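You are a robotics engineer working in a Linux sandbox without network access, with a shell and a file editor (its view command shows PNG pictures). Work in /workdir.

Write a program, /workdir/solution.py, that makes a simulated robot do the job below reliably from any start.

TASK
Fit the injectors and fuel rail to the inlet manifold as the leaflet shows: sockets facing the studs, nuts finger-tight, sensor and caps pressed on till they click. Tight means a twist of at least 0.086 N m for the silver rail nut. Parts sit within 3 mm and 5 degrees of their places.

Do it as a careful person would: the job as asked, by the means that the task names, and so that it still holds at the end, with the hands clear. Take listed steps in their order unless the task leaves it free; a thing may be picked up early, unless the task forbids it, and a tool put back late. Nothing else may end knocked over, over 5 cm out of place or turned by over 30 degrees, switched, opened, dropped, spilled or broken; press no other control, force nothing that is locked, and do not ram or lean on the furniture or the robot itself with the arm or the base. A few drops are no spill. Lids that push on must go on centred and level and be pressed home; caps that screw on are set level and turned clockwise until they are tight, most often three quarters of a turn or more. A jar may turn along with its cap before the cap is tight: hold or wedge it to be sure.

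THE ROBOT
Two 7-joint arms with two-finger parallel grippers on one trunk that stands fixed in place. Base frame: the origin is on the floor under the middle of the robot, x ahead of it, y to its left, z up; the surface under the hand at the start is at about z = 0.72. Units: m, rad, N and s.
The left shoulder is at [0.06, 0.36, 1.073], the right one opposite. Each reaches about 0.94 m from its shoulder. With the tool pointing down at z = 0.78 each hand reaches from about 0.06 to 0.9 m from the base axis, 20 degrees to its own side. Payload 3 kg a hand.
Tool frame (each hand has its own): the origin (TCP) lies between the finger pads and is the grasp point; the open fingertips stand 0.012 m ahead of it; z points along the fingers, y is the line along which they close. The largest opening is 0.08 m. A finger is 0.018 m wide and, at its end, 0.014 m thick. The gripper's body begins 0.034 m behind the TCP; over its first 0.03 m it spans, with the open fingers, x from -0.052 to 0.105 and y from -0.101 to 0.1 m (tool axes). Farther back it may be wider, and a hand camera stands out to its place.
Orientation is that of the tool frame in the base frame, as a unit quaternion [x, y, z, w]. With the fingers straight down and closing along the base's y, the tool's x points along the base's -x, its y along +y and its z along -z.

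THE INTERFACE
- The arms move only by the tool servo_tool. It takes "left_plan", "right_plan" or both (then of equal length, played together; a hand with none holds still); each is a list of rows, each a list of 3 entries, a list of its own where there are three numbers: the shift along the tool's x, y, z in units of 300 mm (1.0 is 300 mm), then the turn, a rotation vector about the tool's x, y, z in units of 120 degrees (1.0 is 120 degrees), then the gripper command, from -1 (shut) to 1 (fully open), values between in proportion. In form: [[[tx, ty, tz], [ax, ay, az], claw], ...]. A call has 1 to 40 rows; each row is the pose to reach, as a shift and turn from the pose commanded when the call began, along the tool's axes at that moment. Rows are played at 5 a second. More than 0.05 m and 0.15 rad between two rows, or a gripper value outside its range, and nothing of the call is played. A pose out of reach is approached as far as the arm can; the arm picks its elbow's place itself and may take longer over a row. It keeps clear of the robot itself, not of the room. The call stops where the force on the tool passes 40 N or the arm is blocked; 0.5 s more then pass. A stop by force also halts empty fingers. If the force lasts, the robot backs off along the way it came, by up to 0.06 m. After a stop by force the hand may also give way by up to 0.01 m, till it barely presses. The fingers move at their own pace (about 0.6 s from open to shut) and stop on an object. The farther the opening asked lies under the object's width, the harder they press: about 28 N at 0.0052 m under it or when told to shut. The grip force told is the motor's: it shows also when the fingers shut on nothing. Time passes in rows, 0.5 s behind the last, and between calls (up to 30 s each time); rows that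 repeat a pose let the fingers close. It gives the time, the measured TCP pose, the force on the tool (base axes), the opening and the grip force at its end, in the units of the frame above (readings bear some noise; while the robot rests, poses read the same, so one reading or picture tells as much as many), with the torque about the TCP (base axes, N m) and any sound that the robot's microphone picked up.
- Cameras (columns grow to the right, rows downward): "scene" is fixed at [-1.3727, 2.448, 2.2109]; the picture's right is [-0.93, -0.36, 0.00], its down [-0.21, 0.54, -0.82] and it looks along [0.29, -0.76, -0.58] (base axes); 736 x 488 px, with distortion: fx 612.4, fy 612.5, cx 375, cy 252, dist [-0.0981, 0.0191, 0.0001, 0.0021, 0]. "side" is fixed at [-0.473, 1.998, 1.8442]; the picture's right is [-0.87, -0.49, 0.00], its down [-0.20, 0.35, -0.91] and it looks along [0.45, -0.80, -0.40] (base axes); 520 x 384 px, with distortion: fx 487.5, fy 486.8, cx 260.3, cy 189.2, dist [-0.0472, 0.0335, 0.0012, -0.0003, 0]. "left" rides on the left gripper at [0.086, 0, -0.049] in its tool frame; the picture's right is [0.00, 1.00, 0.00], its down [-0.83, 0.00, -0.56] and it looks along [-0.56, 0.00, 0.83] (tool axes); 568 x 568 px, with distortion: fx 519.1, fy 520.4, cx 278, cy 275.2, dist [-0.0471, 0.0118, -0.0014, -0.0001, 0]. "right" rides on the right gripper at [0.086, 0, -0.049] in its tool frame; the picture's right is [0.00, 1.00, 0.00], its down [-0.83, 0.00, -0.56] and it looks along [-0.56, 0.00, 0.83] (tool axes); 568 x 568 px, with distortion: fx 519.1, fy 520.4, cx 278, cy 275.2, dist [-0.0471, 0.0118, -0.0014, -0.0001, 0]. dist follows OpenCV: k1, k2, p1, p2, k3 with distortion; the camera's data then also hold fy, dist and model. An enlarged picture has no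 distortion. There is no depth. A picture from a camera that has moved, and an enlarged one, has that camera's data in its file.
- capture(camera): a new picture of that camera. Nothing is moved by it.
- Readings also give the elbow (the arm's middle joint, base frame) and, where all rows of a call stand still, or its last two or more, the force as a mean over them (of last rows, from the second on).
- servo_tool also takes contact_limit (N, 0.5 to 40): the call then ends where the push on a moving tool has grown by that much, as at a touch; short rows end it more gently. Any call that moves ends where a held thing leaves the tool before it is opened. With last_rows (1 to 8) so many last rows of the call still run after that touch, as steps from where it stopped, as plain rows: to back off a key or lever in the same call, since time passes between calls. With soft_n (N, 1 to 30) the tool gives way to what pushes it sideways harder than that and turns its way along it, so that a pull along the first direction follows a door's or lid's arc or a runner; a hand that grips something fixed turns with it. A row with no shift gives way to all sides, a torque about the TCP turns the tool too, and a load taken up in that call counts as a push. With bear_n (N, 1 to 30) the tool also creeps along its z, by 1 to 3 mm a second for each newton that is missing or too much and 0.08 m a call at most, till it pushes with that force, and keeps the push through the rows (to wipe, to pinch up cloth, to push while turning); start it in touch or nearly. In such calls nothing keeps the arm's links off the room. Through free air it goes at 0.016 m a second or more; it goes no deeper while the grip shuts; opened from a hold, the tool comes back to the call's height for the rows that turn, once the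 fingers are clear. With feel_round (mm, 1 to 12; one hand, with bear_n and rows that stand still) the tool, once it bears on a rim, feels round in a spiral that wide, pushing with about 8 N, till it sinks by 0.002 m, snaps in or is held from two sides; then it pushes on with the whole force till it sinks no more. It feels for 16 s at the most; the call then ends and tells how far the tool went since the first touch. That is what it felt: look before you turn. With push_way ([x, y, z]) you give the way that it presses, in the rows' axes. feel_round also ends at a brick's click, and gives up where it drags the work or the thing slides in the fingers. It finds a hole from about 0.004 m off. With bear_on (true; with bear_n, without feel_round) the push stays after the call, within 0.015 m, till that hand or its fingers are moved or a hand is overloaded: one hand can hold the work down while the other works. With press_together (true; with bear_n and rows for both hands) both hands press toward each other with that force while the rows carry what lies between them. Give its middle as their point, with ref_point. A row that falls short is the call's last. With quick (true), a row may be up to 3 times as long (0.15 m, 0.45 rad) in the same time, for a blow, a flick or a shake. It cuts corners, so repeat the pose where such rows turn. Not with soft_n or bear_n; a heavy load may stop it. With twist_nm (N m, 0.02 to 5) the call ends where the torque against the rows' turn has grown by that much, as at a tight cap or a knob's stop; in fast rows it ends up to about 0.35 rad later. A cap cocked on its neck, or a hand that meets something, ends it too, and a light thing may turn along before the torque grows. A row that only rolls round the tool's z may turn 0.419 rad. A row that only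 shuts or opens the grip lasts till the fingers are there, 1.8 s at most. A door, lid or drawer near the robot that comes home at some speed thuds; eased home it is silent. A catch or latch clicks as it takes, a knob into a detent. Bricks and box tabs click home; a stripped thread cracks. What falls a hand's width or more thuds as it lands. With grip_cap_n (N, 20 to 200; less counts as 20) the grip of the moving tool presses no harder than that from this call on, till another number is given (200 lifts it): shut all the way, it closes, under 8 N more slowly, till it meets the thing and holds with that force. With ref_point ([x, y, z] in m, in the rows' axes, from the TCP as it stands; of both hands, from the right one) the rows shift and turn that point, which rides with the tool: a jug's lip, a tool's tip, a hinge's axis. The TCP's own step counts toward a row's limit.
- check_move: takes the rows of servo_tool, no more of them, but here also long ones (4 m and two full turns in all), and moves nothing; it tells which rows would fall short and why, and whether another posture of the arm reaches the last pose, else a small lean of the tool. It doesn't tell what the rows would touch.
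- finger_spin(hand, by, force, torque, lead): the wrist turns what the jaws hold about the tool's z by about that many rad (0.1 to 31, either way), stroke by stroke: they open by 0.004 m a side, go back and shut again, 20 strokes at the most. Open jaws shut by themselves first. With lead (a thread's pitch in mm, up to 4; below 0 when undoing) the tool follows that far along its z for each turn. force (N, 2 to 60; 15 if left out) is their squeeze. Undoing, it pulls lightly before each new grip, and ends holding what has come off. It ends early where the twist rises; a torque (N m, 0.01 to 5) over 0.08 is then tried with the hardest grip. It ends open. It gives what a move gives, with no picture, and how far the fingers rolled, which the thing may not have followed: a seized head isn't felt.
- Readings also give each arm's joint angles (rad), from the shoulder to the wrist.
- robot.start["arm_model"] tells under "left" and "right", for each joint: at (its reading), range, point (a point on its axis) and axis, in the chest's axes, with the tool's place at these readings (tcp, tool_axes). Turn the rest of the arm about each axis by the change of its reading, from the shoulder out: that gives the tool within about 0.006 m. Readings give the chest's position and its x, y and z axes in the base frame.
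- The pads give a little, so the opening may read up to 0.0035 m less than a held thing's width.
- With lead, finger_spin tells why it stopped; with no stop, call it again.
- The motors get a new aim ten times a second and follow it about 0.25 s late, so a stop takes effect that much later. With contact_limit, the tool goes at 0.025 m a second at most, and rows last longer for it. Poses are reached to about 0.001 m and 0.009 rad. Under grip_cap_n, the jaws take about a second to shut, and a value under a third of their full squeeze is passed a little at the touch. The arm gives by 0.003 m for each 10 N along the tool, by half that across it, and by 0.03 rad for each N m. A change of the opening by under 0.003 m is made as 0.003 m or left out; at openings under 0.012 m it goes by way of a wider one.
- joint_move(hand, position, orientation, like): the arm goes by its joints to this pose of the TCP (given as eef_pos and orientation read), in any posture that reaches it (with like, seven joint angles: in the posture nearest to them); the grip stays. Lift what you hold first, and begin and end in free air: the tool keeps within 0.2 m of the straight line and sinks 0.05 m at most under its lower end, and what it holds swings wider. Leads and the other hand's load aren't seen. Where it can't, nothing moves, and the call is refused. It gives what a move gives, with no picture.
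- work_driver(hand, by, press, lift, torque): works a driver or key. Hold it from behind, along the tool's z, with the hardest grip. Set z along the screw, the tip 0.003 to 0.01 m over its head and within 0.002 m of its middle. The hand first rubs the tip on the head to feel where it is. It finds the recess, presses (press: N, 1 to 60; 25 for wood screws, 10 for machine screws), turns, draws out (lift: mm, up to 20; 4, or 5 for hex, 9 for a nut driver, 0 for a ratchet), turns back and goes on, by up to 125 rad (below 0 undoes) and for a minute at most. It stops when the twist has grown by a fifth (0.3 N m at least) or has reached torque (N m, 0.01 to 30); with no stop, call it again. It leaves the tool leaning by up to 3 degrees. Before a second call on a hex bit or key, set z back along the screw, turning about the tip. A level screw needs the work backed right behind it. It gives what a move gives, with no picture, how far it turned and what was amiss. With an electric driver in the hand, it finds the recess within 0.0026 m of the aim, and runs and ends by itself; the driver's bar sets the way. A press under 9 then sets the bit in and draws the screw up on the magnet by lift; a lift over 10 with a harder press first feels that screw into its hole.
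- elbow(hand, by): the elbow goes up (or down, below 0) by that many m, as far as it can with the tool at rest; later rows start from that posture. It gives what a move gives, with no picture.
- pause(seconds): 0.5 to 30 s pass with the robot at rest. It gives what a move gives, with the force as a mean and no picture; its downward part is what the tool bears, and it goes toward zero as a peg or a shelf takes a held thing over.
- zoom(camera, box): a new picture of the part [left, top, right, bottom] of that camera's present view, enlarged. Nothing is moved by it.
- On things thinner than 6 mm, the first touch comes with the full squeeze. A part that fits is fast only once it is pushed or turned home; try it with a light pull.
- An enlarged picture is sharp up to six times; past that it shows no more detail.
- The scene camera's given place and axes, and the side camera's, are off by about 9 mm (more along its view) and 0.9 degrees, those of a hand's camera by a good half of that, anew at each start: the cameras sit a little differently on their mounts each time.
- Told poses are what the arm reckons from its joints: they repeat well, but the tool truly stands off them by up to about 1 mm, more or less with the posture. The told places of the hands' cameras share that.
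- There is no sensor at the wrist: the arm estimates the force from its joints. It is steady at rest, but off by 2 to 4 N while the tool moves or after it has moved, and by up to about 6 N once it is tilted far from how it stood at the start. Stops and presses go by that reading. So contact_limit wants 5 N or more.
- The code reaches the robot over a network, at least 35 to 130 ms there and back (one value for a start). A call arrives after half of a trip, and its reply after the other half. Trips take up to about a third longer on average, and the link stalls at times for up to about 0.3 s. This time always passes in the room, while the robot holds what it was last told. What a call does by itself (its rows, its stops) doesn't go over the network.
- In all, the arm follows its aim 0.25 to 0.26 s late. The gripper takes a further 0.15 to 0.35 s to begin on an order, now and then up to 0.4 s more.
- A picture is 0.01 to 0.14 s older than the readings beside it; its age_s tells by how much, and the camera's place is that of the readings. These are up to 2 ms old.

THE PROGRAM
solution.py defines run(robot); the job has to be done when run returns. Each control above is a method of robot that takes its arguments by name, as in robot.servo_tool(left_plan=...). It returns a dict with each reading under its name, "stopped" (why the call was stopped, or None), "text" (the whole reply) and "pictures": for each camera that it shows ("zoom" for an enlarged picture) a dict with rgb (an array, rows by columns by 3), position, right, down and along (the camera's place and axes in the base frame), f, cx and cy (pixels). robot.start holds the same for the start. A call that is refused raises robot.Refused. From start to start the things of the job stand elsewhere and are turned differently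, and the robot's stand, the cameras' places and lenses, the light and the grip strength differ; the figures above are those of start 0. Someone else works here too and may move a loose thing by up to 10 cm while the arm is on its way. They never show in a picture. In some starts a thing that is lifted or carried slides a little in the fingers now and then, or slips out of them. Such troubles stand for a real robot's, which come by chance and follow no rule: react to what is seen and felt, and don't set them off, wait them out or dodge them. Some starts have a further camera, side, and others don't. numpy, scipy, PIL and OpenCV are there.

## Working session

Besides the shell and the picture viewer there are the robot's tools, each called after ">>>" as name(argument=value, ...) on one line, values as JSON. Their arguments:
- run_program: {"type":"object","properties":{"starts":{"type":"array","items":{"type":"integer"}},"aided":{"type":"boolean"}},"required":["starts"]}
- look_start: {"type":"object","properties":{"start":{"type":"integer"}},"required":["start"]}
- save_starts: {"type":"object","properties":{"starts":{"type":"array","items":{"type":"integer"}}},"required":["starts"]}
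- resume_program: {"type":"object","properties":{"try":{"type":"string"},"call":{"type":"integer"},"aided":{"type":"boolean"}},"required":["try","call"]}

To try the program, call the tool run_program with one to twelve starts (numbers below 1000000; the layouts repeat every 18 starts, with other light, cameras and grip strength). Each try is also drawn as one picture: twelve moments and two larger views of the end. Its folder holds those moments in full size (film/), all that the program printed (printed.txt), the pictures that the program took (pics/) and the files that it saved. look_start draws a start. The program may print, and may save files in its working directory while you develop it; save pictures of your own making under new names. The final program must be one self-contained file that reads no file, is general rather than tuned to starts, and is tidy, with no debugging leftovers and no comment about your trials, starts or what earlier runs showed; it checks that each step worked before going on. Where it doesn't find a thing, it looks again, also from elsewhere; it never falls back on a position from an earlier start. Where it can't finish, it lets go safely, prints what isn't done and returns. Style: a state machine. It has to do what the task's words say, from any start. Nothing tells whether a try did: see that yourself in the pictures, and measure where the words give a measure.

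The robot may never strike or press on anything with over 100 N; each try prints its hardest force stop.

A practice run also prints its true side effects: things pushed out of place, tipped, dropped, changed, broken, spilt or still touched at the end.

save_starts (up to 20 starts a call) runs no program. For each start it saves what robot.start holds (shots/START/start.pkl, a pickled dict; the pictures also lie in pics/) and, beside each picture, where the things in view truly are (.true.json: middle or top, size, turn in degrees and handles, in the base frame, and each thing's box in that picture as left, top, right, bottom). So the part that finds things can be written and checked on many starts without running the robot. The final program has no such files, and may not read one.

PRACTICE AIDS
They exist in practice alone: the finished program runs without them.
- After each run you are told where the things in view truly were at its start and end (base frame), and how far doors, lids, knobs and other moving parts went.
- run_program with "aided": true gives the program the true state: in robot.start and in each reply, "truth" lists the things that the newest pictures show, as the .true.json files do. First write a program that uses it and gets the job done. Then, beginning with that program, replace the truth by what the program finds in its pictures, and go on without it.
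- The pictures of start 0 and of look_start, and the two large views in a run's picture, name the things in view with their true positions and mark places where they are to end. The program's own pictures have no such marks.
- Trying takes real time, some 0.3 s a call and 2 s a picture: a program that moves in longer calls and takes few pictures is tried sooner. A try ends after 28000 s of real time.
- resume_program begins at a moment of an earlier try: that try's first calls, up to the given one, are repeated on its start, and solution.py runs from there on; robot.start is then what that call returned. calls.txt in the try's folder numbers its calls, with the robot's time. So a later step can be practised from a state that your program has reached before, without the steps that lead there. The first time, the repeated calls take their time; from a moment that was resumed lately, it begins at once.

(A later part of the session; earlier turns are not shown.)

View /tmp/m.png

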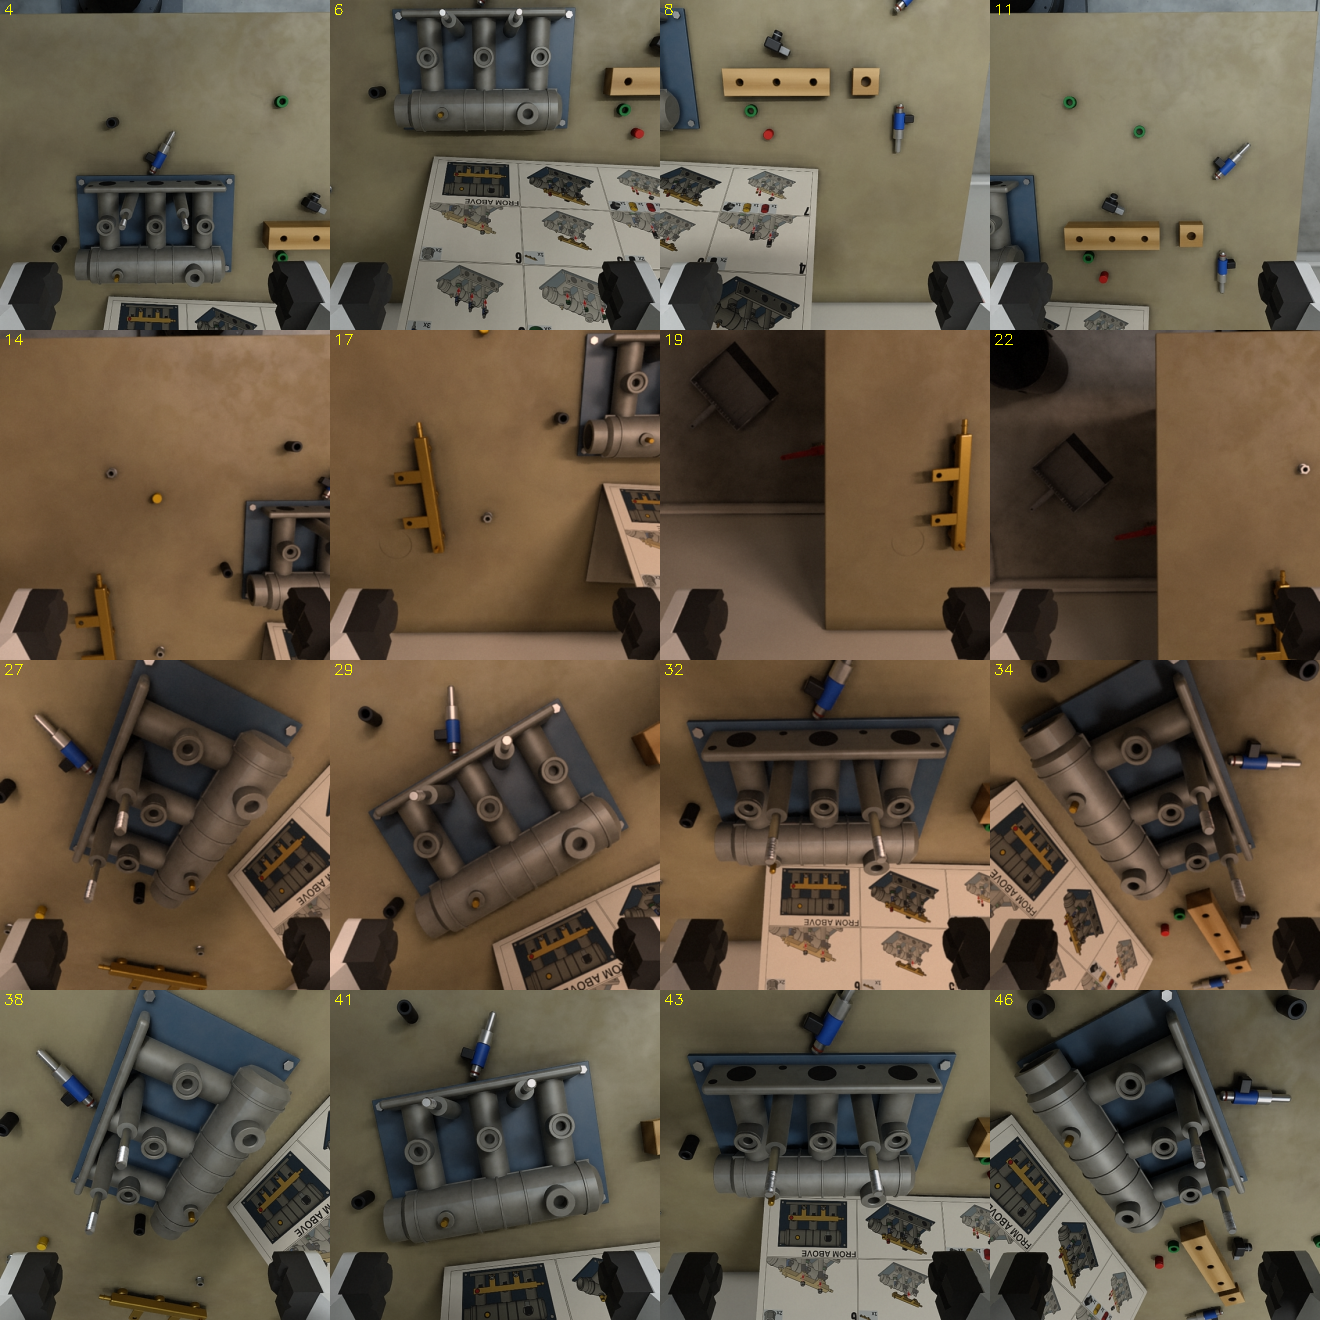

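>>> save_starts(starts=[175])

```text
shots/175: start.pkl, pics/000_scene.true.json, pics/000_right.true.json, pics/000_left.true.json, pics/000_side.true.json
```

```bash
cd /workdir && cat src/c_vision.py; cat runs/038_start175/pics/014_zoom.json; cat dev/lib.py; cat dev/x_run.py
```

```text
# ---------------------------------------------------------------------------------------------
# Pictures, and fitting shapes to them
# ---------------------------------------------------------------------------------------------

class Camera:
    """What has been learnt about a hand camera: its place on the tool and its colour cast."""

    def __init__(self, mount):
        self.mount = mount
        self.cast = None


class View:
    """An undistorted picture from a hand camera."""

    def __init__(self, picture, camera, tool, opening):
        self.rgb = picture['rgb'].astype(np.float32)
        self.f, self.centre = picture['f'], np.array([picture['cx'], picture['cy']])
        self.size = np.array(self.rgb.shape[1::-1])
        self.camera, self.tool, self.opening = camera, tool, opening
        self.fingers = [solid for T in finger_poses(opening) for solid in FINGER.placed(tool @ T)]

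    @property
    def place(self):
        return self.tool @ self.camera.mount

    @property
    def eye(self):
        return self.place[:3, 3]

    def project(self, points):
        local = apply(inverse(self.place), points)
        depth = np.maximum(local[..., 2], 0.01)
        return local[..., :2] / depth[..., None] * self.f + self.centre, depth

    def rays(self, pixels):
        """Directions through pixels, of unit depth."""
        flat = (np.asarray(pixels) - self.centre) / self.f
        return np.concatenate([flat, np.ones_like(flat[..., :1])], -1) @ self.place[:3, :3].T

    def on_level(self, pixel, height):
        ray = self.rays(pixel)
        return self.eye + ray * (height - self.eye[2]) / min(ray[2], -1e-3)

    def frames(self, points, border=4):
        pixels, _ = self.project(points)
        return ((pixels > border) & (pixels < self.size - 1 - border)).all(-1)

    def shows(self, point, blockers=(), border=4):
        return self.frames(point, border) and not hidden([*blockers, *self.fingers], self.eye, point[None])[0]

    @cached_property
    def tones(self):
        """Redness, blueness and brightness on a log scale, with the bench at zero."""
        level = np.log(cv2.GaussianBlur(self.rgb, (0, 0), 0.7) + 6)
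        tones = np.dstack([level[..., 0] - level[..., 1], level[..., 2] - level[..., 1], level.max(-1)])
        some = tones[::4, ::4].reshape(-1, 3)
        cast, tolerance = ((0.06, -0.24), 0.15) if self.camera.cast is None else (self.camera.cast, 0.05)
        bench = (np.abs(some[:, :2] - cast) < tolerance).all(1)
        if bench.mean() > 0.3 or self.camera.cast is None:
            cast = np.median(some[bench, :2], 0) if bench.any() else np.array(cast)
            self.camera.cast = cast if self.camera.cast is None else self.camera.cast
        return tones - np.float32([*cast, np.percentile(some[:, 2], 65)])

    @cached_property
    def smooth(self):
        return cv2.GaussianBlur(np.sqrt(self.rgb + 8), (0, 0), 0.8)

    def grain(self, blur):
        """How strongly and which way the edges run round each pixel, as a vector at twice the angle of their normal."""
        u, v = (cv2.Sobel(self.smooth, -1, *order, scale=0.25) for order in ((1, 0), (0, 1)))
        uu, uv, vv = (u * u).sum(-1), (u * v).sum(-1), (v * v).sum(-1)
        return cv2.GaussianBlur(np.dstack([uu - vv, 2 * uv]) / (uu + vv + 0.25)[..., None], (0, 0), blur)

    def steps(self, pixels, normals, reach):
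        """Where the colour steps along lines through pixels: offsets in pixels, and weights."""
        k = np.arange(-reach - 2, reach + 3, dtype=np.float32)
        line = pixels[:, None] + k[None, :, None] * normals[:, None]
        across = normals[:, None, ::-1] * (1.5, -1.5)
        profile = sum(cv2.remap(self.smooth, (line + s * across).astype(np.float32), None, cv2.INTER_LINEAR,
                                borderMode=cv2.BORDER_REPLICATE) for s in (-1, 0, 1)) / 3
        slope = norm(profile[:, 2:] - profile[:, :-2])
        a, b, c = slope[:, :-2], slope[:, 1:-1], slope[:, 2:]
        peak = (b > a) & (b >= c) & (b > 0.15)
        return k[2:-2] + np.where(peak, 0.5 * (a - c) / np.minimum(a - 2 * b + c, -1e-6), 0), peak * b * b / (b * b + 0.25)


def likeness(tones, colour):
    """How well pixels fit a colour, from -1 to 1."""
    red, blue, bright = np.moveaxis(tones, -1, 0)
    dull = np.minimum(0.3 - np.abs(red), 0.45 - blue + red) / 0.06
    if colour == GREEN:
        fit = np.minimum(-red - blue - 0.6, -red - 0.25) / 0.2
    elif colour == BLUE:
        fit = (blue - red - 1.0) / 0.1
    elif colour == RED:
        fit = (red - 0.6) / 0.15
    elif colour == YELLOW:
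        fit = np.minimum(-blue - 2 * np.maximum(red, 0.08) - 0.02, red + 0.3) / 0.12
    elif colour == BLACK:
        fit = np.minimum.reduce([(-bright - 0.4) / 0.15, (blue - 0.18 * bright - 0.22) / 0.05, (0.45 - blue + red) / 0.08])
    elif colour == PLATE:
        fit = np.minimum(blue - red - 0.42, 1.05 - blue + red) / 0.08
    elif colour == WOOD:
        fit = np.minimum(red - 0.09, -blue - 0.05) / 0.05
    elif colour == METAL:
        fit = np.minimum(np.maximum((blue - 0.065) / 0.035, -0.6), dull)
        fit = np.minimum(fit, np.maximum((bright + 1.0) / 0.25, 0))
    elif colour == PAPER:
        fit = (blue - 0.09) / 0.03
    else:
        fit = np.minimum((blue - 0.05) / 0.03, dull)
    return np.clip(fit, -1, 1)


def paint(canvas, solids, pixels, depths, value=None):
    """Draw solids in their colours, far ones first, given their corners' pixels and depths."""
    ends = np.cumsum([0] + [len(solid.corners) for solid in solids])
    nearness = np.add.reduceat(depths, ends[:-1]) / np.diff(ends) if solids else []
    fine = np.clip(pixels * 16, -2e5, 2e5).round().astype(np.int32)
    for k in np.argsort(nearness)[::-1]:
        cv2.fillConvexPoly(canvas, cv2.convexHull(fine[ends[k]:ends[k + 1]]), value or solids[k].colour, shift=4)
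    return canvas


def silhouette(view, solids, grow=0):
    """The pixels of a view that solids cover."""
    mask = np.zeros(view.rgb.shape[:2], np.uint8)
    if solids:
        paint(mask, solids, *view.project(np.vstack([solid.corners for solid in solids])), value=1)
    return cv2.dilate(mask, np.ones((2 * grow + 1, 2 * grow + 1))) > 0


class Patch:
    """The piece of a view around a point, which tells how well a shape's colours lie on it."""

    def __init__(self, view, shape, point, slack, known=(), mask=None):
        self.view, self.shape, self.to_camera = view, shape, inverse(view.place)
        pixel, depth = view.project(point)
        half = (shape.radius + slack) * view.f / depth
        self.scale = min(2.0, 60 / half)
        self.origin, count = pixel - half, round(2 * half * self.scale)
        self.grain = depth / view.f / self.scale
        self.weight = 0.2 / depth
        self.area = (self.grain / MM) ** 2 * self.weight
        grid = np.stack(np.meshgrid(np.arange(count), np.arange(count)), -1) / self.scale + self.origin
        tones = cv2.remap(view.tones, grid.astype(np.float32), None, cv2.INTER_LINEAR)
        front = (view.eye + view.rays(grid) * (depth - min(shape.radius, 12 * MM))).reshape(-1, 3)
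        self.open = (((grid > 0) & (grid < view.size - 1)).all(-1)
                     & ~hidden([*known, *view.fingers], view.eye, front).reshape(count, count))
        if mask is not None:
            self.open &= cv2.remap(mask.astype(np.uint8), grid.astype(np.float32), None, cv2.INTER_NEAREST) > 0
        self.behind = np.zeros((count, count), np.uint8)
        for low in (True, False):
            if solids := [solid for solid in known if (solid.colour == PLATE) == low]:
                paint(self.behind, solids, *self._project(np.vstack([solid.corners for solid in solids]), np.eye(4)))
        self.fits = np.zeros((PAPER + 1, count, count), np.float32)
        for colour in {solid.colour for solid in shape.solids}:
            taken = np.isin(self.behind, (GREY, METAL, PAPER) if colour in (GREY, METAL, PAPER) else colour)
            self.fits[colour] = likeness(tones, colour) * self.open * ~taken
        self.bare = np.abs(tones[..., 1]) < 0.09
        self.index = np.arange(count * count)

    def _project(self, points, T):
        local = apply(self.to_camera @ T, points)
        depth = np.maximum(local[:, 2], 0.01)
        return (local[:, :2] / depth[:, None] * self.view.f + self.view.centre - self.origin) * self.scale, depth

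    def _labels(self, T):
        return paint(np.zeros(self.open.shape, np.uint8), self.shape.solids, *self._project(self.shape.corners, T))

    def score(self, T):
        labels = self._labels(T).ravel()
        return self.fits.ravel()[labels.astype(np.intp) * len(labels) + self.index].sum() * self.area

    def best_score(self, T):
        """What the score would be if all that shows of the shape had its colours, and how much shows."""
        covered = self._labels(T) > 0
        return (covered & self.open).sum() * self.area, (covered & self.open).sum() / max(covered.sum(), 1)

    def spill(self, T, colour):
        """The share of a band round the shape that has its colour too, or is neither bench nor a known thing."""
        away = cv2.distanceTransform((self._labels(T) == 0).astype(np.uint8), cv2.DIST_L2, 3) * self.grain
        band = (away > 2 * MM) & (away < 5 * MM) & self.open
        return ((self.fits[colour] > 0) | (~self.bare & (self.behind == 0)))[band].sum() / max(band.sum(), 1)


def climb(patches, T, pivot, axes, step, finest=0.2 * MM, outer=np.eye(4)):
    """Shift and turn a shape along some axes of an outer frame while its colours fit better."""
    lever = 0.6 * patches[0].shape.radius
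    best = sum(patch.score(T) for patch in patches)
    while step >= finest:
        for _ in range(12):
            before = best
            for axis in axes:
                for sign in (1, -1):
                    frame = pose(outer, apply(T, pivot))
                    trial = frame @ nudge(np.eye(6)[axis] * sign * (step if axis < 3 else step / lever)) @ inverse(frame) @ T
                    score = sum(patch.score(trial) for patch in patches)
                    if score > best:
                        best, T = score, trial
                        break
            if best == before:
                break
        step /= 2
    return best, T


def quality(patches, T):
    """How well a shape's colours fit, from -1 to 1."""
    return sum(patch.score(T) for patch in patches) / max(sum(patch.best_score(T)[0] for patch in patches), 1.0)


def edges_in_sight(view, shape, T, blockers):
    """The edge points of a shape that a view shows: their places, pixels, depths and normals in the picture."""
    points, tangents, probes = shape.edges(apply(inverse(T), view.eye))
    points, tangents, probes = apply(T, points), tangents @ T[:3, :3].T, apply(T, probes)
    keep = np.flatnonzero(view.frames(points, 6))
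    keep = keep[~hidden([*shape.placed(T), *blockers, *view.fingers], view.eye, probes[keep])]
    pixels, depth = view.project(points[keep])
    return points[keep], pixels, depth, unit((view.project(points[keep] + 1e-4 * tangents[keep])[0] - pixels)[:, ::-1] * (1, -1))


def match_edges(shape, poses, shifts, views, blockers):
    """Each pose moved by the one of some small shifts with which its edges best meet the pictures', the best first."""
    point = apply(poses[0], shape.middle)
    scores = np.zeros((len(poses), len(shifts)))
    for view in views:
        pixel, depth = view.project(point)
        grain, moves = view.grain(0.5 * MM * view.f / depth), view.project(point + shifts)[0] - pixel
        for score, T in zip(scores, poses):
            _, pixels, _, normals = edges_in_sight(view, shape, T, blockers)
            if len(pixels) > 10:
                u, v = normals[::2].T
                found = cv2.remap(grain, (pixels[::2] + moves[:, None]).astype(np.float32), None, cv2.INTER_NEAREST)
                score += (found * np.column_stack([u * u - v * v, 2 * u * v])).sum((1, 2)) / math.sqrt(len(u))
    return [moved(poses[k], shifts[scores[k].argmax()]) for k in np.argsort(-scores.max(1))]


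def edge_terms(view, shape, T, blockers, blur):
    """For each edge point in sight: its place, how its pixel follows a shift, and the steps near it."""
    points, pixels, depth, normals = edges_in_sight(view, shape, T, blockers)
    if len(points) < 5:
        return None
    scale = view.f / depth
    slope = np.column_stack([normals, -(normals * (pixels - view.centre)).sum(1) / view.f]) * scale[:, None]
    width = np.maximum(blur * scale, 0.7)
    return points, slope @ view.place[:3, :3].T, width, view.steps(pixels, normals, min(60, math.ceil(3 * width.max()) + 1))


def lever_terms(points, slopes, frame):
    """How the pixels follow a small shift and turn in a frame."""
    slopes = slopes @ frame[:3, :3]
    return np.hstack([slopes, np.cross(apply(inverse(frame), points), slopes)])


def fit_edges(shape, T, views, spread, blur, frame=None, blockers=(), calibrate=False):
    """Move a shape till its edges lie on the pictures'; give its pose and the share of edges found.

    spread is how far it may shift (mm) and turn (degrees) in the frame, blur how far off the edges
    may be at first. To calibrate, the camera's mount and each view's own small error move too.
    """
    frame = pose(None, apply(T, shape.middle)) if frame is None else frame
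    units = np.array([MM] * 3 + [DEG] * 3)
    sigma = np.maximum(spread, 1e-3) * units
    if calibrate:
        of_mount, of_view = (4, 4, 10, 0.6, 0.6, 0.6) * units, (0.3, 0.3, 0.3, 0.03, 0.03, 0.03) * units
        sigma = np.concatenate([sigma, of_mount, *[of_view] * len(views)])
    x, start, found = np.zeros(len(sigma)), T, 0.0
    mount = views[0].camera.mount
    for width in np.geomspace(blur, 0.12 * MM, round(2 * math.log(blur / MM) + 6)):
        terms = []
        for k, view in enumerate(views):
            if (seen := edge_terms(view, shape, T, blockers, width)) is not None:
                points, slopes, widths, (offsets, weights) = seen
                J = np.zeros((len(points), len(x)))
                J[:, :6] = lever_terms(points, slopes, frame)
                if calibrate:
                    J[:, 6:12] = J[:, 12 + 6 * k:18 + 6 * k] = -lever_terms(points, slopes, view.place)
                    offsets = offsets - (J[:, 12:] @ x[12:])[:, None]
                terms.append((J, widths, offsets, weights))
        if not terms:
            return start, 0.0
        dx = np.zeros(len(x))
        for _ in range(6):
            H, g, shares = np.diag(sigma ** -2.0), -x / sigma ** 2, []
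            for J, widths, offsets, weights in terms:
                near = weights * np.exp(-0.5 * ((offsets - (J @ dx)[:, None]) / widths[:, None]) ** 2)
                total = near.sum(1)
                weight = total / (total + 0.15) / widths ** 2 * shape.spacing / 6
                H += J.T @ (J * weight[:, None])
                g += J.T @ (weight * (near * offsets).sum(1) / np.maximum(total, 1e-9))
                shares.append(near.max(1))
            dx = np.linalg.solve(H, g)
        x += dx
        T, found = frame @ nudge(x[:6]) @ inverse(frame) @ start, np.concatenate(shares).mean()
        if calibrate:
            views[0].camera.mount = mount @ nudge(x[6:12])
    return T, found


{"position": [0.4015, -0.1397, 1.1986], "right": [0.002, 1.0, -0.0009], "down": [0.9846, -0.0019, 0.1751], "along": [0.1751, -0.0012, -0.9846], "f": 504.9, "cx": 277.7, "cy": 274.2, "age_s": 0.123}import sys,glob,pickle,time,json; sys.path.insert(0,'/workdir/dev')
from sh import load,grid
exec(compile(''.join(open(f).read() for f in sorted(glob.glob('/workdir/src/*.py'))),'/workdir/solution.py','exec'))
np.set_printoptions(precision=2,suppress=True,linewidth=170)
NOM=pose(np.array([[0,1,0],[-0.8266,0,-0.5628],[-0.5628,0,0.8266]]).T,(0.086,0,-0.0485))
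def told(P):
    U,_,V=np.linalg.svd(np.array([P['right'],P['down'],P['along']]).T); return pose(U@V,P['position'])
def mkview(P,cams):
    P=dict(P)
    if 'dist' in P:
        K=np.array([[P['f'],0,P['cx']],[0,P['fy'],P['cy']],[0,0,1]]); K2=np.array([[504.9,0,277.7],[0,504.9,274.2],[0,0,1]])
        P['rgb']=cv2.undistort(P['rgb'],K,np.array(P['dist']),None,K2); P.update(f=504.9,cx=277.7,cy=274.2)
    v=View(P,cams[P['arm']],pose(told(P)@inverse(NOM),P['pose'][0]),P['width']); v.truth=P.get('truth'); v.arm=P['arm']; v.tag=P['tag']; v.P=P; return v
def survey(s):
    cams={n:Camera(NOM.copy()) for n in ('left','right')}
    return [mkview(P,cams) for P in pickle.load(open(sorted(glob.glob(f'/workdir/runs/0[01][901]_start{s}/log.pkl'))[-1],'rb'))]
def overlay(view,things,size=568,col=(255,0,255)):
    im=cv2.resize(view.rgb.clip(0,255).astype(np.uint8),(size,size))
    for shape,T in things:
        e=edge_terms(view,shape,T,[],1e-4)
        if e is None: continue
        for u,v in (view.project(e[0])[0]+.5)*size/568-.5: cv2.circle(im,(int(u*8),int(v*8)),2,col,-1,cv2.LINE_AA,3)
    return im


import pickle,time,os,traceback
np.set_printoptions(precision=2,suppress=True,linewidth=200)
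LOG=[]; SNAP=[]; TXT=open('texts.txt','w'); TR=open('trace.txt','w'); TAG=['']; NCALL=[0]; KEYS=set(); T0=time.time()
def note(*a):
    s=' '.join(str(x) for x in a); TR.write(s+'\n'); TR.flush(); TXT.write('## '+s+'\n')
_call=Link.call
def call(self,control,**a):
    try: r=_call(self,control,**a)
    except Trouble as e: note('   REFUSED',e); raise
    NCALL[0]+=1
    new=set(r)-KEYS
    if new: KEYS.update(new); TXT.write(f'KEYS {sorted(new)}\n')
    arm=a.get('hand') or a.get('camera') or ('left' if 'left_plan' in a else 'right'); other='right_' if arm=='left' else 'left_'
    txt='\n'.join(l for l in r['text'].split('\n') if not l.startswith(('chest','truth',other)) and '_elbow' not in l and 'joints allow' not in l)
    TXT.write(f"--- {NCALL[0]} {TAG[0]} {control} {({k:(len(v) if k.endswith('plan') else v) for k,v in a.items()})}\n{txt[:1500]}\n"); TXT.flush()
    if r.get('stopped') or 'heard:' in r['text']: note('    ',NCALL[0],control,(r.get('stopped') or '')[:110],[l for l in r['text'].split('\n') if l.startswith('heard')] or '')
    self.last=r
    return r
Link.call=call
_look=Arm.look
def look(self,*a,**k):
    v=_look(self,*a,**k); r=self.link.last
    LOG.append(dict(picture=dict(r['pictures']['zoom']),arm=self.name,tag=TAG[0],tool=v.tool,mount=self.camera.mount,opening=self.opening,truth=r.get('truth'),n=NCALL[0]))
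    v.n=len(LOG)-1; v.truth=r.get('truth')
    return v
Arm.look=look
def rel(job,p): return (apply(inverse(job.bench.manifold),p)*1e3).round().astype(int)
def snapshot(job,name):
    B=job.bench; h=job.hop
    SNAP.append(dict(state=name,call=NCALL[0],pics=len(LOG),manifold=B.manifold,leaflet=B.leaflet,outline=B.outline,height=B.height,
        parts=[dict(kind=KINDS.index(p.kind),pose=p.pose,views=[v.n for v in p.views],trust=p.trust,fitted=p.fitted,standing=p.standing,inspected=p.inspected,clicked=p.clicked) for p in B.parts],
        seats=[None if s.part not in B.parts else B.parts.index(s.part) for s in job.seats], arm=job.arm.name,
        cams=[None if a.camera is None else (a.camera.mount,a.camera.cast,a.told_mount) for a in job.arms],
        reading={k:v for k,v in job.link.reading.items() if k not in ('pictures','text','truth')},
        held=B.parts.index(job.held) if job.held in B.parts else None, home=job.home,
        hop=None if h is None else dict(h._asdict(),arm=h.arm.name,part=B.parts.index(h.part) if h.part in B.parts else None,seat=None if h.seat is None else (job.seats+HOLDERS).index(h.seat))))
def describe(job):
    h=job.hop; G=h.grip
    where='SEAT' if h.seat and h.seat.final else 'holder%s'%(h.seat.spot,) if h.seat else 'spot%s'%(h.target[:2,3].round(2),)
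    return f"{h.arm.name[0]} {h.part.kind.name} at {rel(job,h.part.point)} -> {where} c{h.cost:.1f} th{np.degrees(np.arccos(np.clip(-G[2,2],-1,1))):.0f} pick{np.degrees(np.arccos(np.clip(-h.pick[2,2],-1,1))):.0f} tip{apply(G,(0,0,.012))[2]*1e3:.0f} w{h.width*1e3:.0f}+{(h.opening-h.width)*1e3:.0f}"
def traced(name):
    f=getattr(Job,name)
    def g(self):
        TAG[0]=name; snapshot(self,name); t=time.process_time(); n=len(LOG); h=self.hop
        note(f"[{len(SNAP)-1}] t{self.link.reading['t']:.0f} c{NCALL[0]} p{n} {name}")
        try: nxt=f(self)
        except Trouble as e: note('    TROUBLE',e); raise
        except Exception: note('    CRASH',traceback.format_exc()); print('CRASH'); raise
        if name in ('choose','approach','replan','extract') and self.hop is not h and self.hop is not None: note('    ',describe(self))
        if name=='carry' and h is not None: d=inverse(h.grip)@self.hop.grip; note('     slide',(d[:3,3]*1e3).round(1),(rotation_vector(d)/DEG).round(1),'drift',((self.home[:3,3]-(self.hop.target@self.hop.grip)[:3,3])*1e3).round(1),'open %.1f'%(self.arm.opening*1e3))
        if name=='fish': note('     drag',(h.drag*1e3).round(1),'tip',(apply(inverse(self.bench.manifold)@h.part.pose,(0,0,0))*1e3).round(1),(apply(inverse(self.bench.manifold)@h.part.pose,(0,0,.08))*1e3).round(1))
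        if name=='insert': note('     left %.1f'%(self.height_left()*1e3))
        if name in('calibrate','search'): note('     missing',{k.name:self.bench.missing(k) for k in KINDS if self.bench.missing(k)})
        if time.process_time()-t>5: note('     cpu %.1f'%(time.process_time()-t))
        return nxt
    g.__name__=name; setattr(Job,name,g)
for _n in [n for n in ('survey calibrate search choose approach pick carry put_down insert tighten release check review recover finish give_up inspect extract fish replan set_aside retighten').split() if hasattr(Job,n)]: traced(_n)
_near=Bench.near_seat
def near(self,part,home,views):
    s=_near(self,part,home,views)
    note('     near_seat',len(views),part.kind.name,None if s is None else (((apply(s,part.kind.key)-apply(home,part.kind.key))*1e3).round(1),(rotation_vector(inverse(home)@s)/DEG).round(1)))
    return s
Bench.near_seat=near
_refit=Bench.refit
def refit(self,part,views):
    s=_refit(self,part,views)
    note('     refit',None if s is None else (((s.point-part.point)*1e3).round(1),'%.0f deg'%(gap(s.pose,part.pose)[1]/DEG),'sharp %.2f'%s.sharp))
    return s
Bench.refit=refit
_inh=Bench.in_hand
def inh(self,part,view,w):
    T,sure=_inh(self,part,view,w)
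    if not sure: note('     UNSURE')
    if view.truth:
        c=apply(T,part.kind.shape.middle); t=min(view.truth,key=lambda t:norm(c-t['centre'])); R=view.tool[:3,:3]
        note('     in_hand truth-guess',((t['centre']-apply(part.pose,part.kind.shape.middle))*1e3).round(1),'truth-fit',((t['centre']-c)*1e3).round(1),'tilt',t['tilt'],'fit %.0f'%(angle(T[:3,2],EZ)/DEG),'yaw',t['yaw'])
    return T,sure
Bench.in_hand=inh
def restore(job,S):
    B=job.bench; B.manifold,B.leaflet,B.outline,B.height=S['manifold'],S['leaflet'],S['outline'],S['height']
    B.parts=[Part(KINDS[p['kind']],p['pose'],[],p['trust'],0,0,p['fitted'],p['standing'],p['inspected'],p['clicked']) for p in S['parts']]
    for s,k in zip(job.seats,S['seats']): s.part=None if k is None else B.parts[k]
    for a,(m,c,t) in zip(job.arms,S['cams']): a.camera=Camera(m); a.camera.cast=c; a.told_mount=t
    job.arm=job.arms[S['arm']=='right']; job.views=None; job.home=S['home']
    job.held=None if S['held'] is None else B.parts[S['held']]
    job.seat=next((s for s in job.seats if s.part is None),None)
    h=S['hop']
    if h and h['part'] is not None: job.hop=Hop(**dict(h,arm=job.arms[h['arm']=='right'],part=B.parts[h['part']],seat=None if h['seat'] is None else (job.seats+HOLDERS)[h['seat']]))
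RESUME=None     # (run folder, snapshot number)
SETUP=None
def run(robot):
    if RESUME:
        S0=pickle.load(open('/workdir/shots/0/start.pkl','rb'))
        robot.start['pictures']=S0['pictures']; robot.start.setdefault('arm_model',S0['arm_model'])
    job=Job(robot)
    try:
        if RESUME:
            S=pickle.load(open(f'/workdir/runs/{RESUME[0]}/snap.pkl','rb'))[RESUME[1]]; restore(job,S)
            if job.held is not None:
                job.arm.aim=job.hop.width-6*MM if job.held.kind is SEAL else 0
            job.survey=getattr(job,S['state'])
        if SETUP: SETUP(job)
        job.run()
    except Exception:
        note(traceback.format_exc()); raise
    finally:
        note('END t',job.link.reading['t'],'real %.0f'%(time.time()-T0)); snapshot(job,'end')
        pickle.dump(SNAP,open('snap.pkl','wb')); pickle.dump(LOG,open('log.pkl','wb'))
```

```bash
cd /workdir && sed -n '/def look/,/def viewpoint/p' src/e_motion.py | head -60; sed -n '/^class Kind/,$p' src/b_things.py; ls dev cache
```

```text
        def look_up(some):
            local = (points[None] - some[:, None, :3, 3]).astype(np.float32) @ some[:, :3, :3].astype(np.float32)
            index = np.clip((local - self.low) / self.step + 0.5, 0, np.array(self.values.shape) - 1).astype(np.intp)
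            return self.values[index[..., 0], index[..., 1], index[..., 2]].min(1)
        return batched(look_up, poses, size=100)


HAND_FIELD = Field(HAND, 2 * MM, 0.03)
HAND_POINTS = np.vstack([HAND.corners[(HAND.corners[:, 2] > -0.11) | (np.abs(HAND.corners[:, :2]).max(1) > 0.03)],
                         np.array([(x, y, z) for x, z in ((16, -34), (-16, -34), (20, -38), (-20, -38))
                                   for y in range(-80, 81, 10)]) * MM])
FINGER_POINTS = np.vstack([FINGER.skin[(FINGER.skin[:, 1] > 12 * MM) | (FINGER.skin[:, 2] > 5 * MM)
                                       | (np.abs(FINGER.skin[:, 0]) > 8 * MM)][::2], FINGER.corners])


def finger_points(opening):
    """Points on both fingers in the tool frame, for one opening or for each of many."""
    left = FINGER_POINTS + np.multiply.outer(opening, EY / 2)[..., None, :]
    return np.concatenate([left, left * (-1, -1, 1)], -2)


class Room:
    """How much room the hand has among the things on the bench; the leaflet counts as closer than it is."""

    def __init__(self, bench, without=None):
        self.height, self.solids = bench.height, bench.solids(without)
        things = [(shape, bench.manifold) for shape in (MANIFOLD, RACK, BLOCK) if bench.manifold is not None]
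        things += [(part.kind.shape, part.pose) for part in bench.parts if part is not without]
        if bench.leaflet is not None:
            things.append((LEAFLET, bench.leaflet @ shift(-8 * MM)))
            self.solids = self.solids + LEAFLET.placed(things[-1][1])
        points = np.vstack([apply(T, shape.skin) for shape, T in things] + [np.zeros((1, 3))])
        self.points = points[np.unique((points / (5 * MM)).round(), axis=0, return_index=True)[1]]

    def around(self, poses, points, floor=1):
        """The room round points that ride with each pose; the room over the bench top counts floor times."""
        at = spread_out(poses, points)
        return np.minimum(distance(self.solids, at), (at[..., 2] - self.height) * floor).min(1)

    def fingers(self, tools, opening, floor=1):
        return batched(lambda some, openings: self.around(some, finger_points(openings), floor),
                       tools, np.broadcast_to(opening, len(tools)), size=500)

    def body(self, tools):
        def room_of(some):
            corners = spread_out(some, HAND.corners)
            low, high = corners.min((0, 1)) - 0.03, corners.max((0, 1)) + 0.03
            near = self.points[((self.points > low) & (self.points < high)).all(1)]
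            room = self.around(some, HAND_POINTS)
            return np.minimum(room, HAND_FIELD.least(some, near)) if len(near) else room
        return batched(room_of, tools, size=500)

    def hand(self, tools, opening, load=None):
        """The room round the whole hand and the points that it carries."""
        room = np.minimum(self.fingers(tools, opening), self.body(tools))
        return room if load is None else np.minimum(room, self.around(tools, load))

    def links(self, balls):
        """The room round the wrist and the forearm."""
        return np.minimum(distance(self.solids, balls, 0.12), balls[..., 2] - self.height).min(1) - 0.085
class Kind:
    name: str
    count: int
    shape: Shape
    colour: int             # the colour that it is found by
    ups: list               # the directions in it that may point up while it rests
    usual: int = 1          # so many of the first of those are the usual ones,
    steady: int = 3         # and so many are fit to put it down in
    symmetry: int = 1       # in so many turns about its z it looks the same
    reversible: bool = False
    lean: float = 0         # let go so many degrees off a rest, it still falls into it

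    @cached_property
    def key(self):
        """The middle of its body of that colour."""
        solids = [solid for solid in self.shape.solids if solid.colour == self.colour]
        return max(solids, key=lambda solid: solid.half.prod()).centre[:3, 3]

    @cached_property
    def rests(self):
        """Its poses on a level surface, with the key over the origin."""
        return [resting(self.shape, swing(up, EZ), self.key) for up in self.ups]

    def reversed(self, T):
        """A pose turned end for end."""
        return T @ shift(z=2 * self.shape.middle[2]) @ turn(math.pi * EX)

    def likenesses(self, T):
        """The poses in which it looks as it does in T."""
        poses = T @ spins(self.symmetry)
        return np.vstack([poses, self.reversed(poses)]) if self.reversible else poses

    def off_rest(self, T, rest):
        """The least turn that brings it from a pose into a rest."""
        poses = self.likenesses(T)
        return swing(apply(pose(poses[np.argmax(poses[:, 2, :3] @ rest[2, :3])]), rest[2, :3]), EZ)

    def settled(self, T, height):
        """The pose into which it falls when it is let go just over a level surface."""
        by = max((self.off_rest(T, rest) for rest in self.rests), key=np.trace)
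        return shift(*apply(T, self.key)[:2], height) @ resting(self.shape, by @ T, self.key)

    def landings(self, rest, lean):
        """The poses over the origin that lean off a rest by an angle."""
        tips = [turn(lean * spin[:3, 0]) for spin in spins(4 if lean else 1)]
        sides = spins(2 if self.symmetry > 1 and abs(rest[2, 2]) < 0.9 else 1)
        return np.vstack([spins(8) @ resting(self.shape, tip @ rest @ side, self.key) for tip in tips for side in sides])


ROUND = 24
SEAL = Kind('seal', 3, bush_shape(9.5, 12, 5, GREEN), GREEN, [EZ, EX], symmetry=ROUND, reversible=True, lean=28)
INJECTOR = Kind('injector', 3, injector_shape(), BLUE, [(0.07, 1, 0), (0.07, -1, 0), -EX, (0.95, 0, 0.32)], 2, 2)
SPACER = Kind('spacer', 2, bush_shape(8.5, 30, 4.6, BLACK), BLACK, [EZ, EX], symmetry=ROUND, reversible=True, lean=12)
RAIL = Kind('fuel rail', 1, rail_shape(), YELLOW, [EZ, (-1, 0, -0.07), (0.52, 0, 0.85), (0, -0.065, -1)], 1, 2)
NUT = Kind('rail nut', 2, nut_shape(), METAL, [EZ, -EZ, (0, 1, -0.11)], symmetry=6, lean=26)
RED_CAP = Kind('red cap', 1, cap_shape(RED), RED, [EZ, -EZ, EX], symmetry=ROUND, lean=18)
YELLOW_CAP = Kind('yellow cap', 1, cap_shape(YELLOW), YELLOW, [EZ, -EZ, EX], symmetry=ROUND, lean=18)
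SENSOR = Kind('air sensor', 1, sensor_shape(), BLACK, [EY, -EY, -EX, -EZ, (0.64, 0, 0.76)], 2, 4, lean=18)
CAPS = (RED_CAP, YELLOW_CAP)
KINDS = [RAIL, INJECTOR, SEAL, RED_CAP, YELLOW_CAP, SENSOR, SPACER, NUT]


cache:
bench0.pk
bench1.pk
bench10.pk
bench11.pk
bench12.pk
bench13.pk
bench14.pk
bench15.pk
bench16.pk
bench17.pk
bench2.pk
bench3.pk
bench4.pk
bench5.pk
bench6.pk
bench7.pk
bench8.pk
bench9.pk
cal0.pk
cal1.pk
cal10.pk
cal11.pk
cal12.pk
cal13.pk
cal14.pk
cal15.pk
cal16.pk
cal17.pk
cal2.pk
cal3.pk
cal4.pk
cal5.pk
cal6.pk
cal7.pk
cal8.pk
cal9.pk
final_034.py
hand.pkl
job_0.2179_519.100.pk
solution_final_candidate1.py
src_before_ctx10
src_before_ctx11
src_before_ctx5
src_before_ctx6
src_before_ctx7
src_before_ctx8
src_before_ctx9
sv_020_start1.pk
sv_020_start10.pk
sv_020_start13.pk
sv_020_start14.pk
sv_020_start16.pk
sv_020_start3.pk
sv_020_start4.pk
sv_020_start7.pk
sv_021_start54.pk
sv_021_start56.pk
sv_021_start59.pk
sv_021_start60.pk
sv_021_start63.pk
sv_021_start66.pk
sv_021_start71.pk
sv_022_start73.pk
sv_022_start75.pk
sv_022_start78.pk
sv_022_start80.pk
sv_022_start82.pk
sv_022_start85.pk
sv_022_start86.pk
sv_022_start87.pk
sv_022_start88.pk
sv_025_start90.pk
sv_025_start91.pk
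sv_025_start92.pk
sv_025_start93.pk
sv_025_start94.pk
sv_025_start95.pk
sv_025_start96.pk
sv_025_start97.pk
sv_026_start100.pk
sv_026_start101.pk
sv_026_start102.pk
sv_026_start103.pk
sv_026_start104.pk
sv_026_start105.pk
sv_026_start98.pk
sv_026_start99.pk
sv_027_start101.pk
sv_027_start106.pk
sv_027_start108.pk
sv_027_start109.pk
sv_027_start110.pk
sv_027_start111.pk
sv_027_start112.pk
sv_027_start113.pk
sv_028_start114.pk
sv_028_start115.pk
sv_028_start116.pk
sv_028_start117.pk
sv_028_start118.pk
sv_028_start119.pk
sv_028_start120.pk
sv_028_start121.pk
sv_029_start122.pk
sv_029_start123.pk
sv_029_start124.pk
sv_029_start126.pk
sv_029_start127.pk
sv_029_start128.pk
sv_029_start129.pk
sv_029_start130.pk
sv_030_start127.pk
sv_030_start131.pk
sv_030_start132.pk
sv_030_start133.pk
sv_030_start134.pk
sv_030_start135.pk
sv_030_start136.pk
sv_030_start137.pk
sv_033_start107.pk
sv_033_start125.pk
sv_033_start138.pk
sv_033_start143.pk
sv_035_start148.pk
sv_035_start150.pk
sv_035_start151.pk
sv_035_start152.pk
sv_035_start153.pk
sv_035_start154.pk

dev:
base.py
cl.sh
col.py
d3.py
d4.py
d5.py
d_man.py
d_man2.py
d_parts.py
dims.py
drops.py
e1.py
ed.py
endpics.py
fake.py
k1.py
lib.py
mk_hand.py
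modes.py
mont.py
odd.sh
ortho.py
pics.py
rawpics.py
rect.py
rs.py
scan_all.sh
seals.py
sh.py
t_cal.py
t_carry.py
t_class.py
t_crop.py
t_dbg.py
t_drops.py
t_ext.py
t_gen.py
t_gen2.py
t_gen3.py
t_hand.py
t_hard.py
t_inhand.py
t_large.py
t_large2.py
t_large3.py
t_lie.py
t_lie2.py
t_map.py
t_mapshow.py
t_plan.py
t_refit.py
t_rough.py
t_scan.py
t_sens.py
t_slips.py
t_var.py
t_verify.py
t_why.py
top.py
tr.sh
tri.py
unused.py
x_drop.py
x_log.py
x_mech.py
x_probe.py
x_run.py
x_survey.py
```

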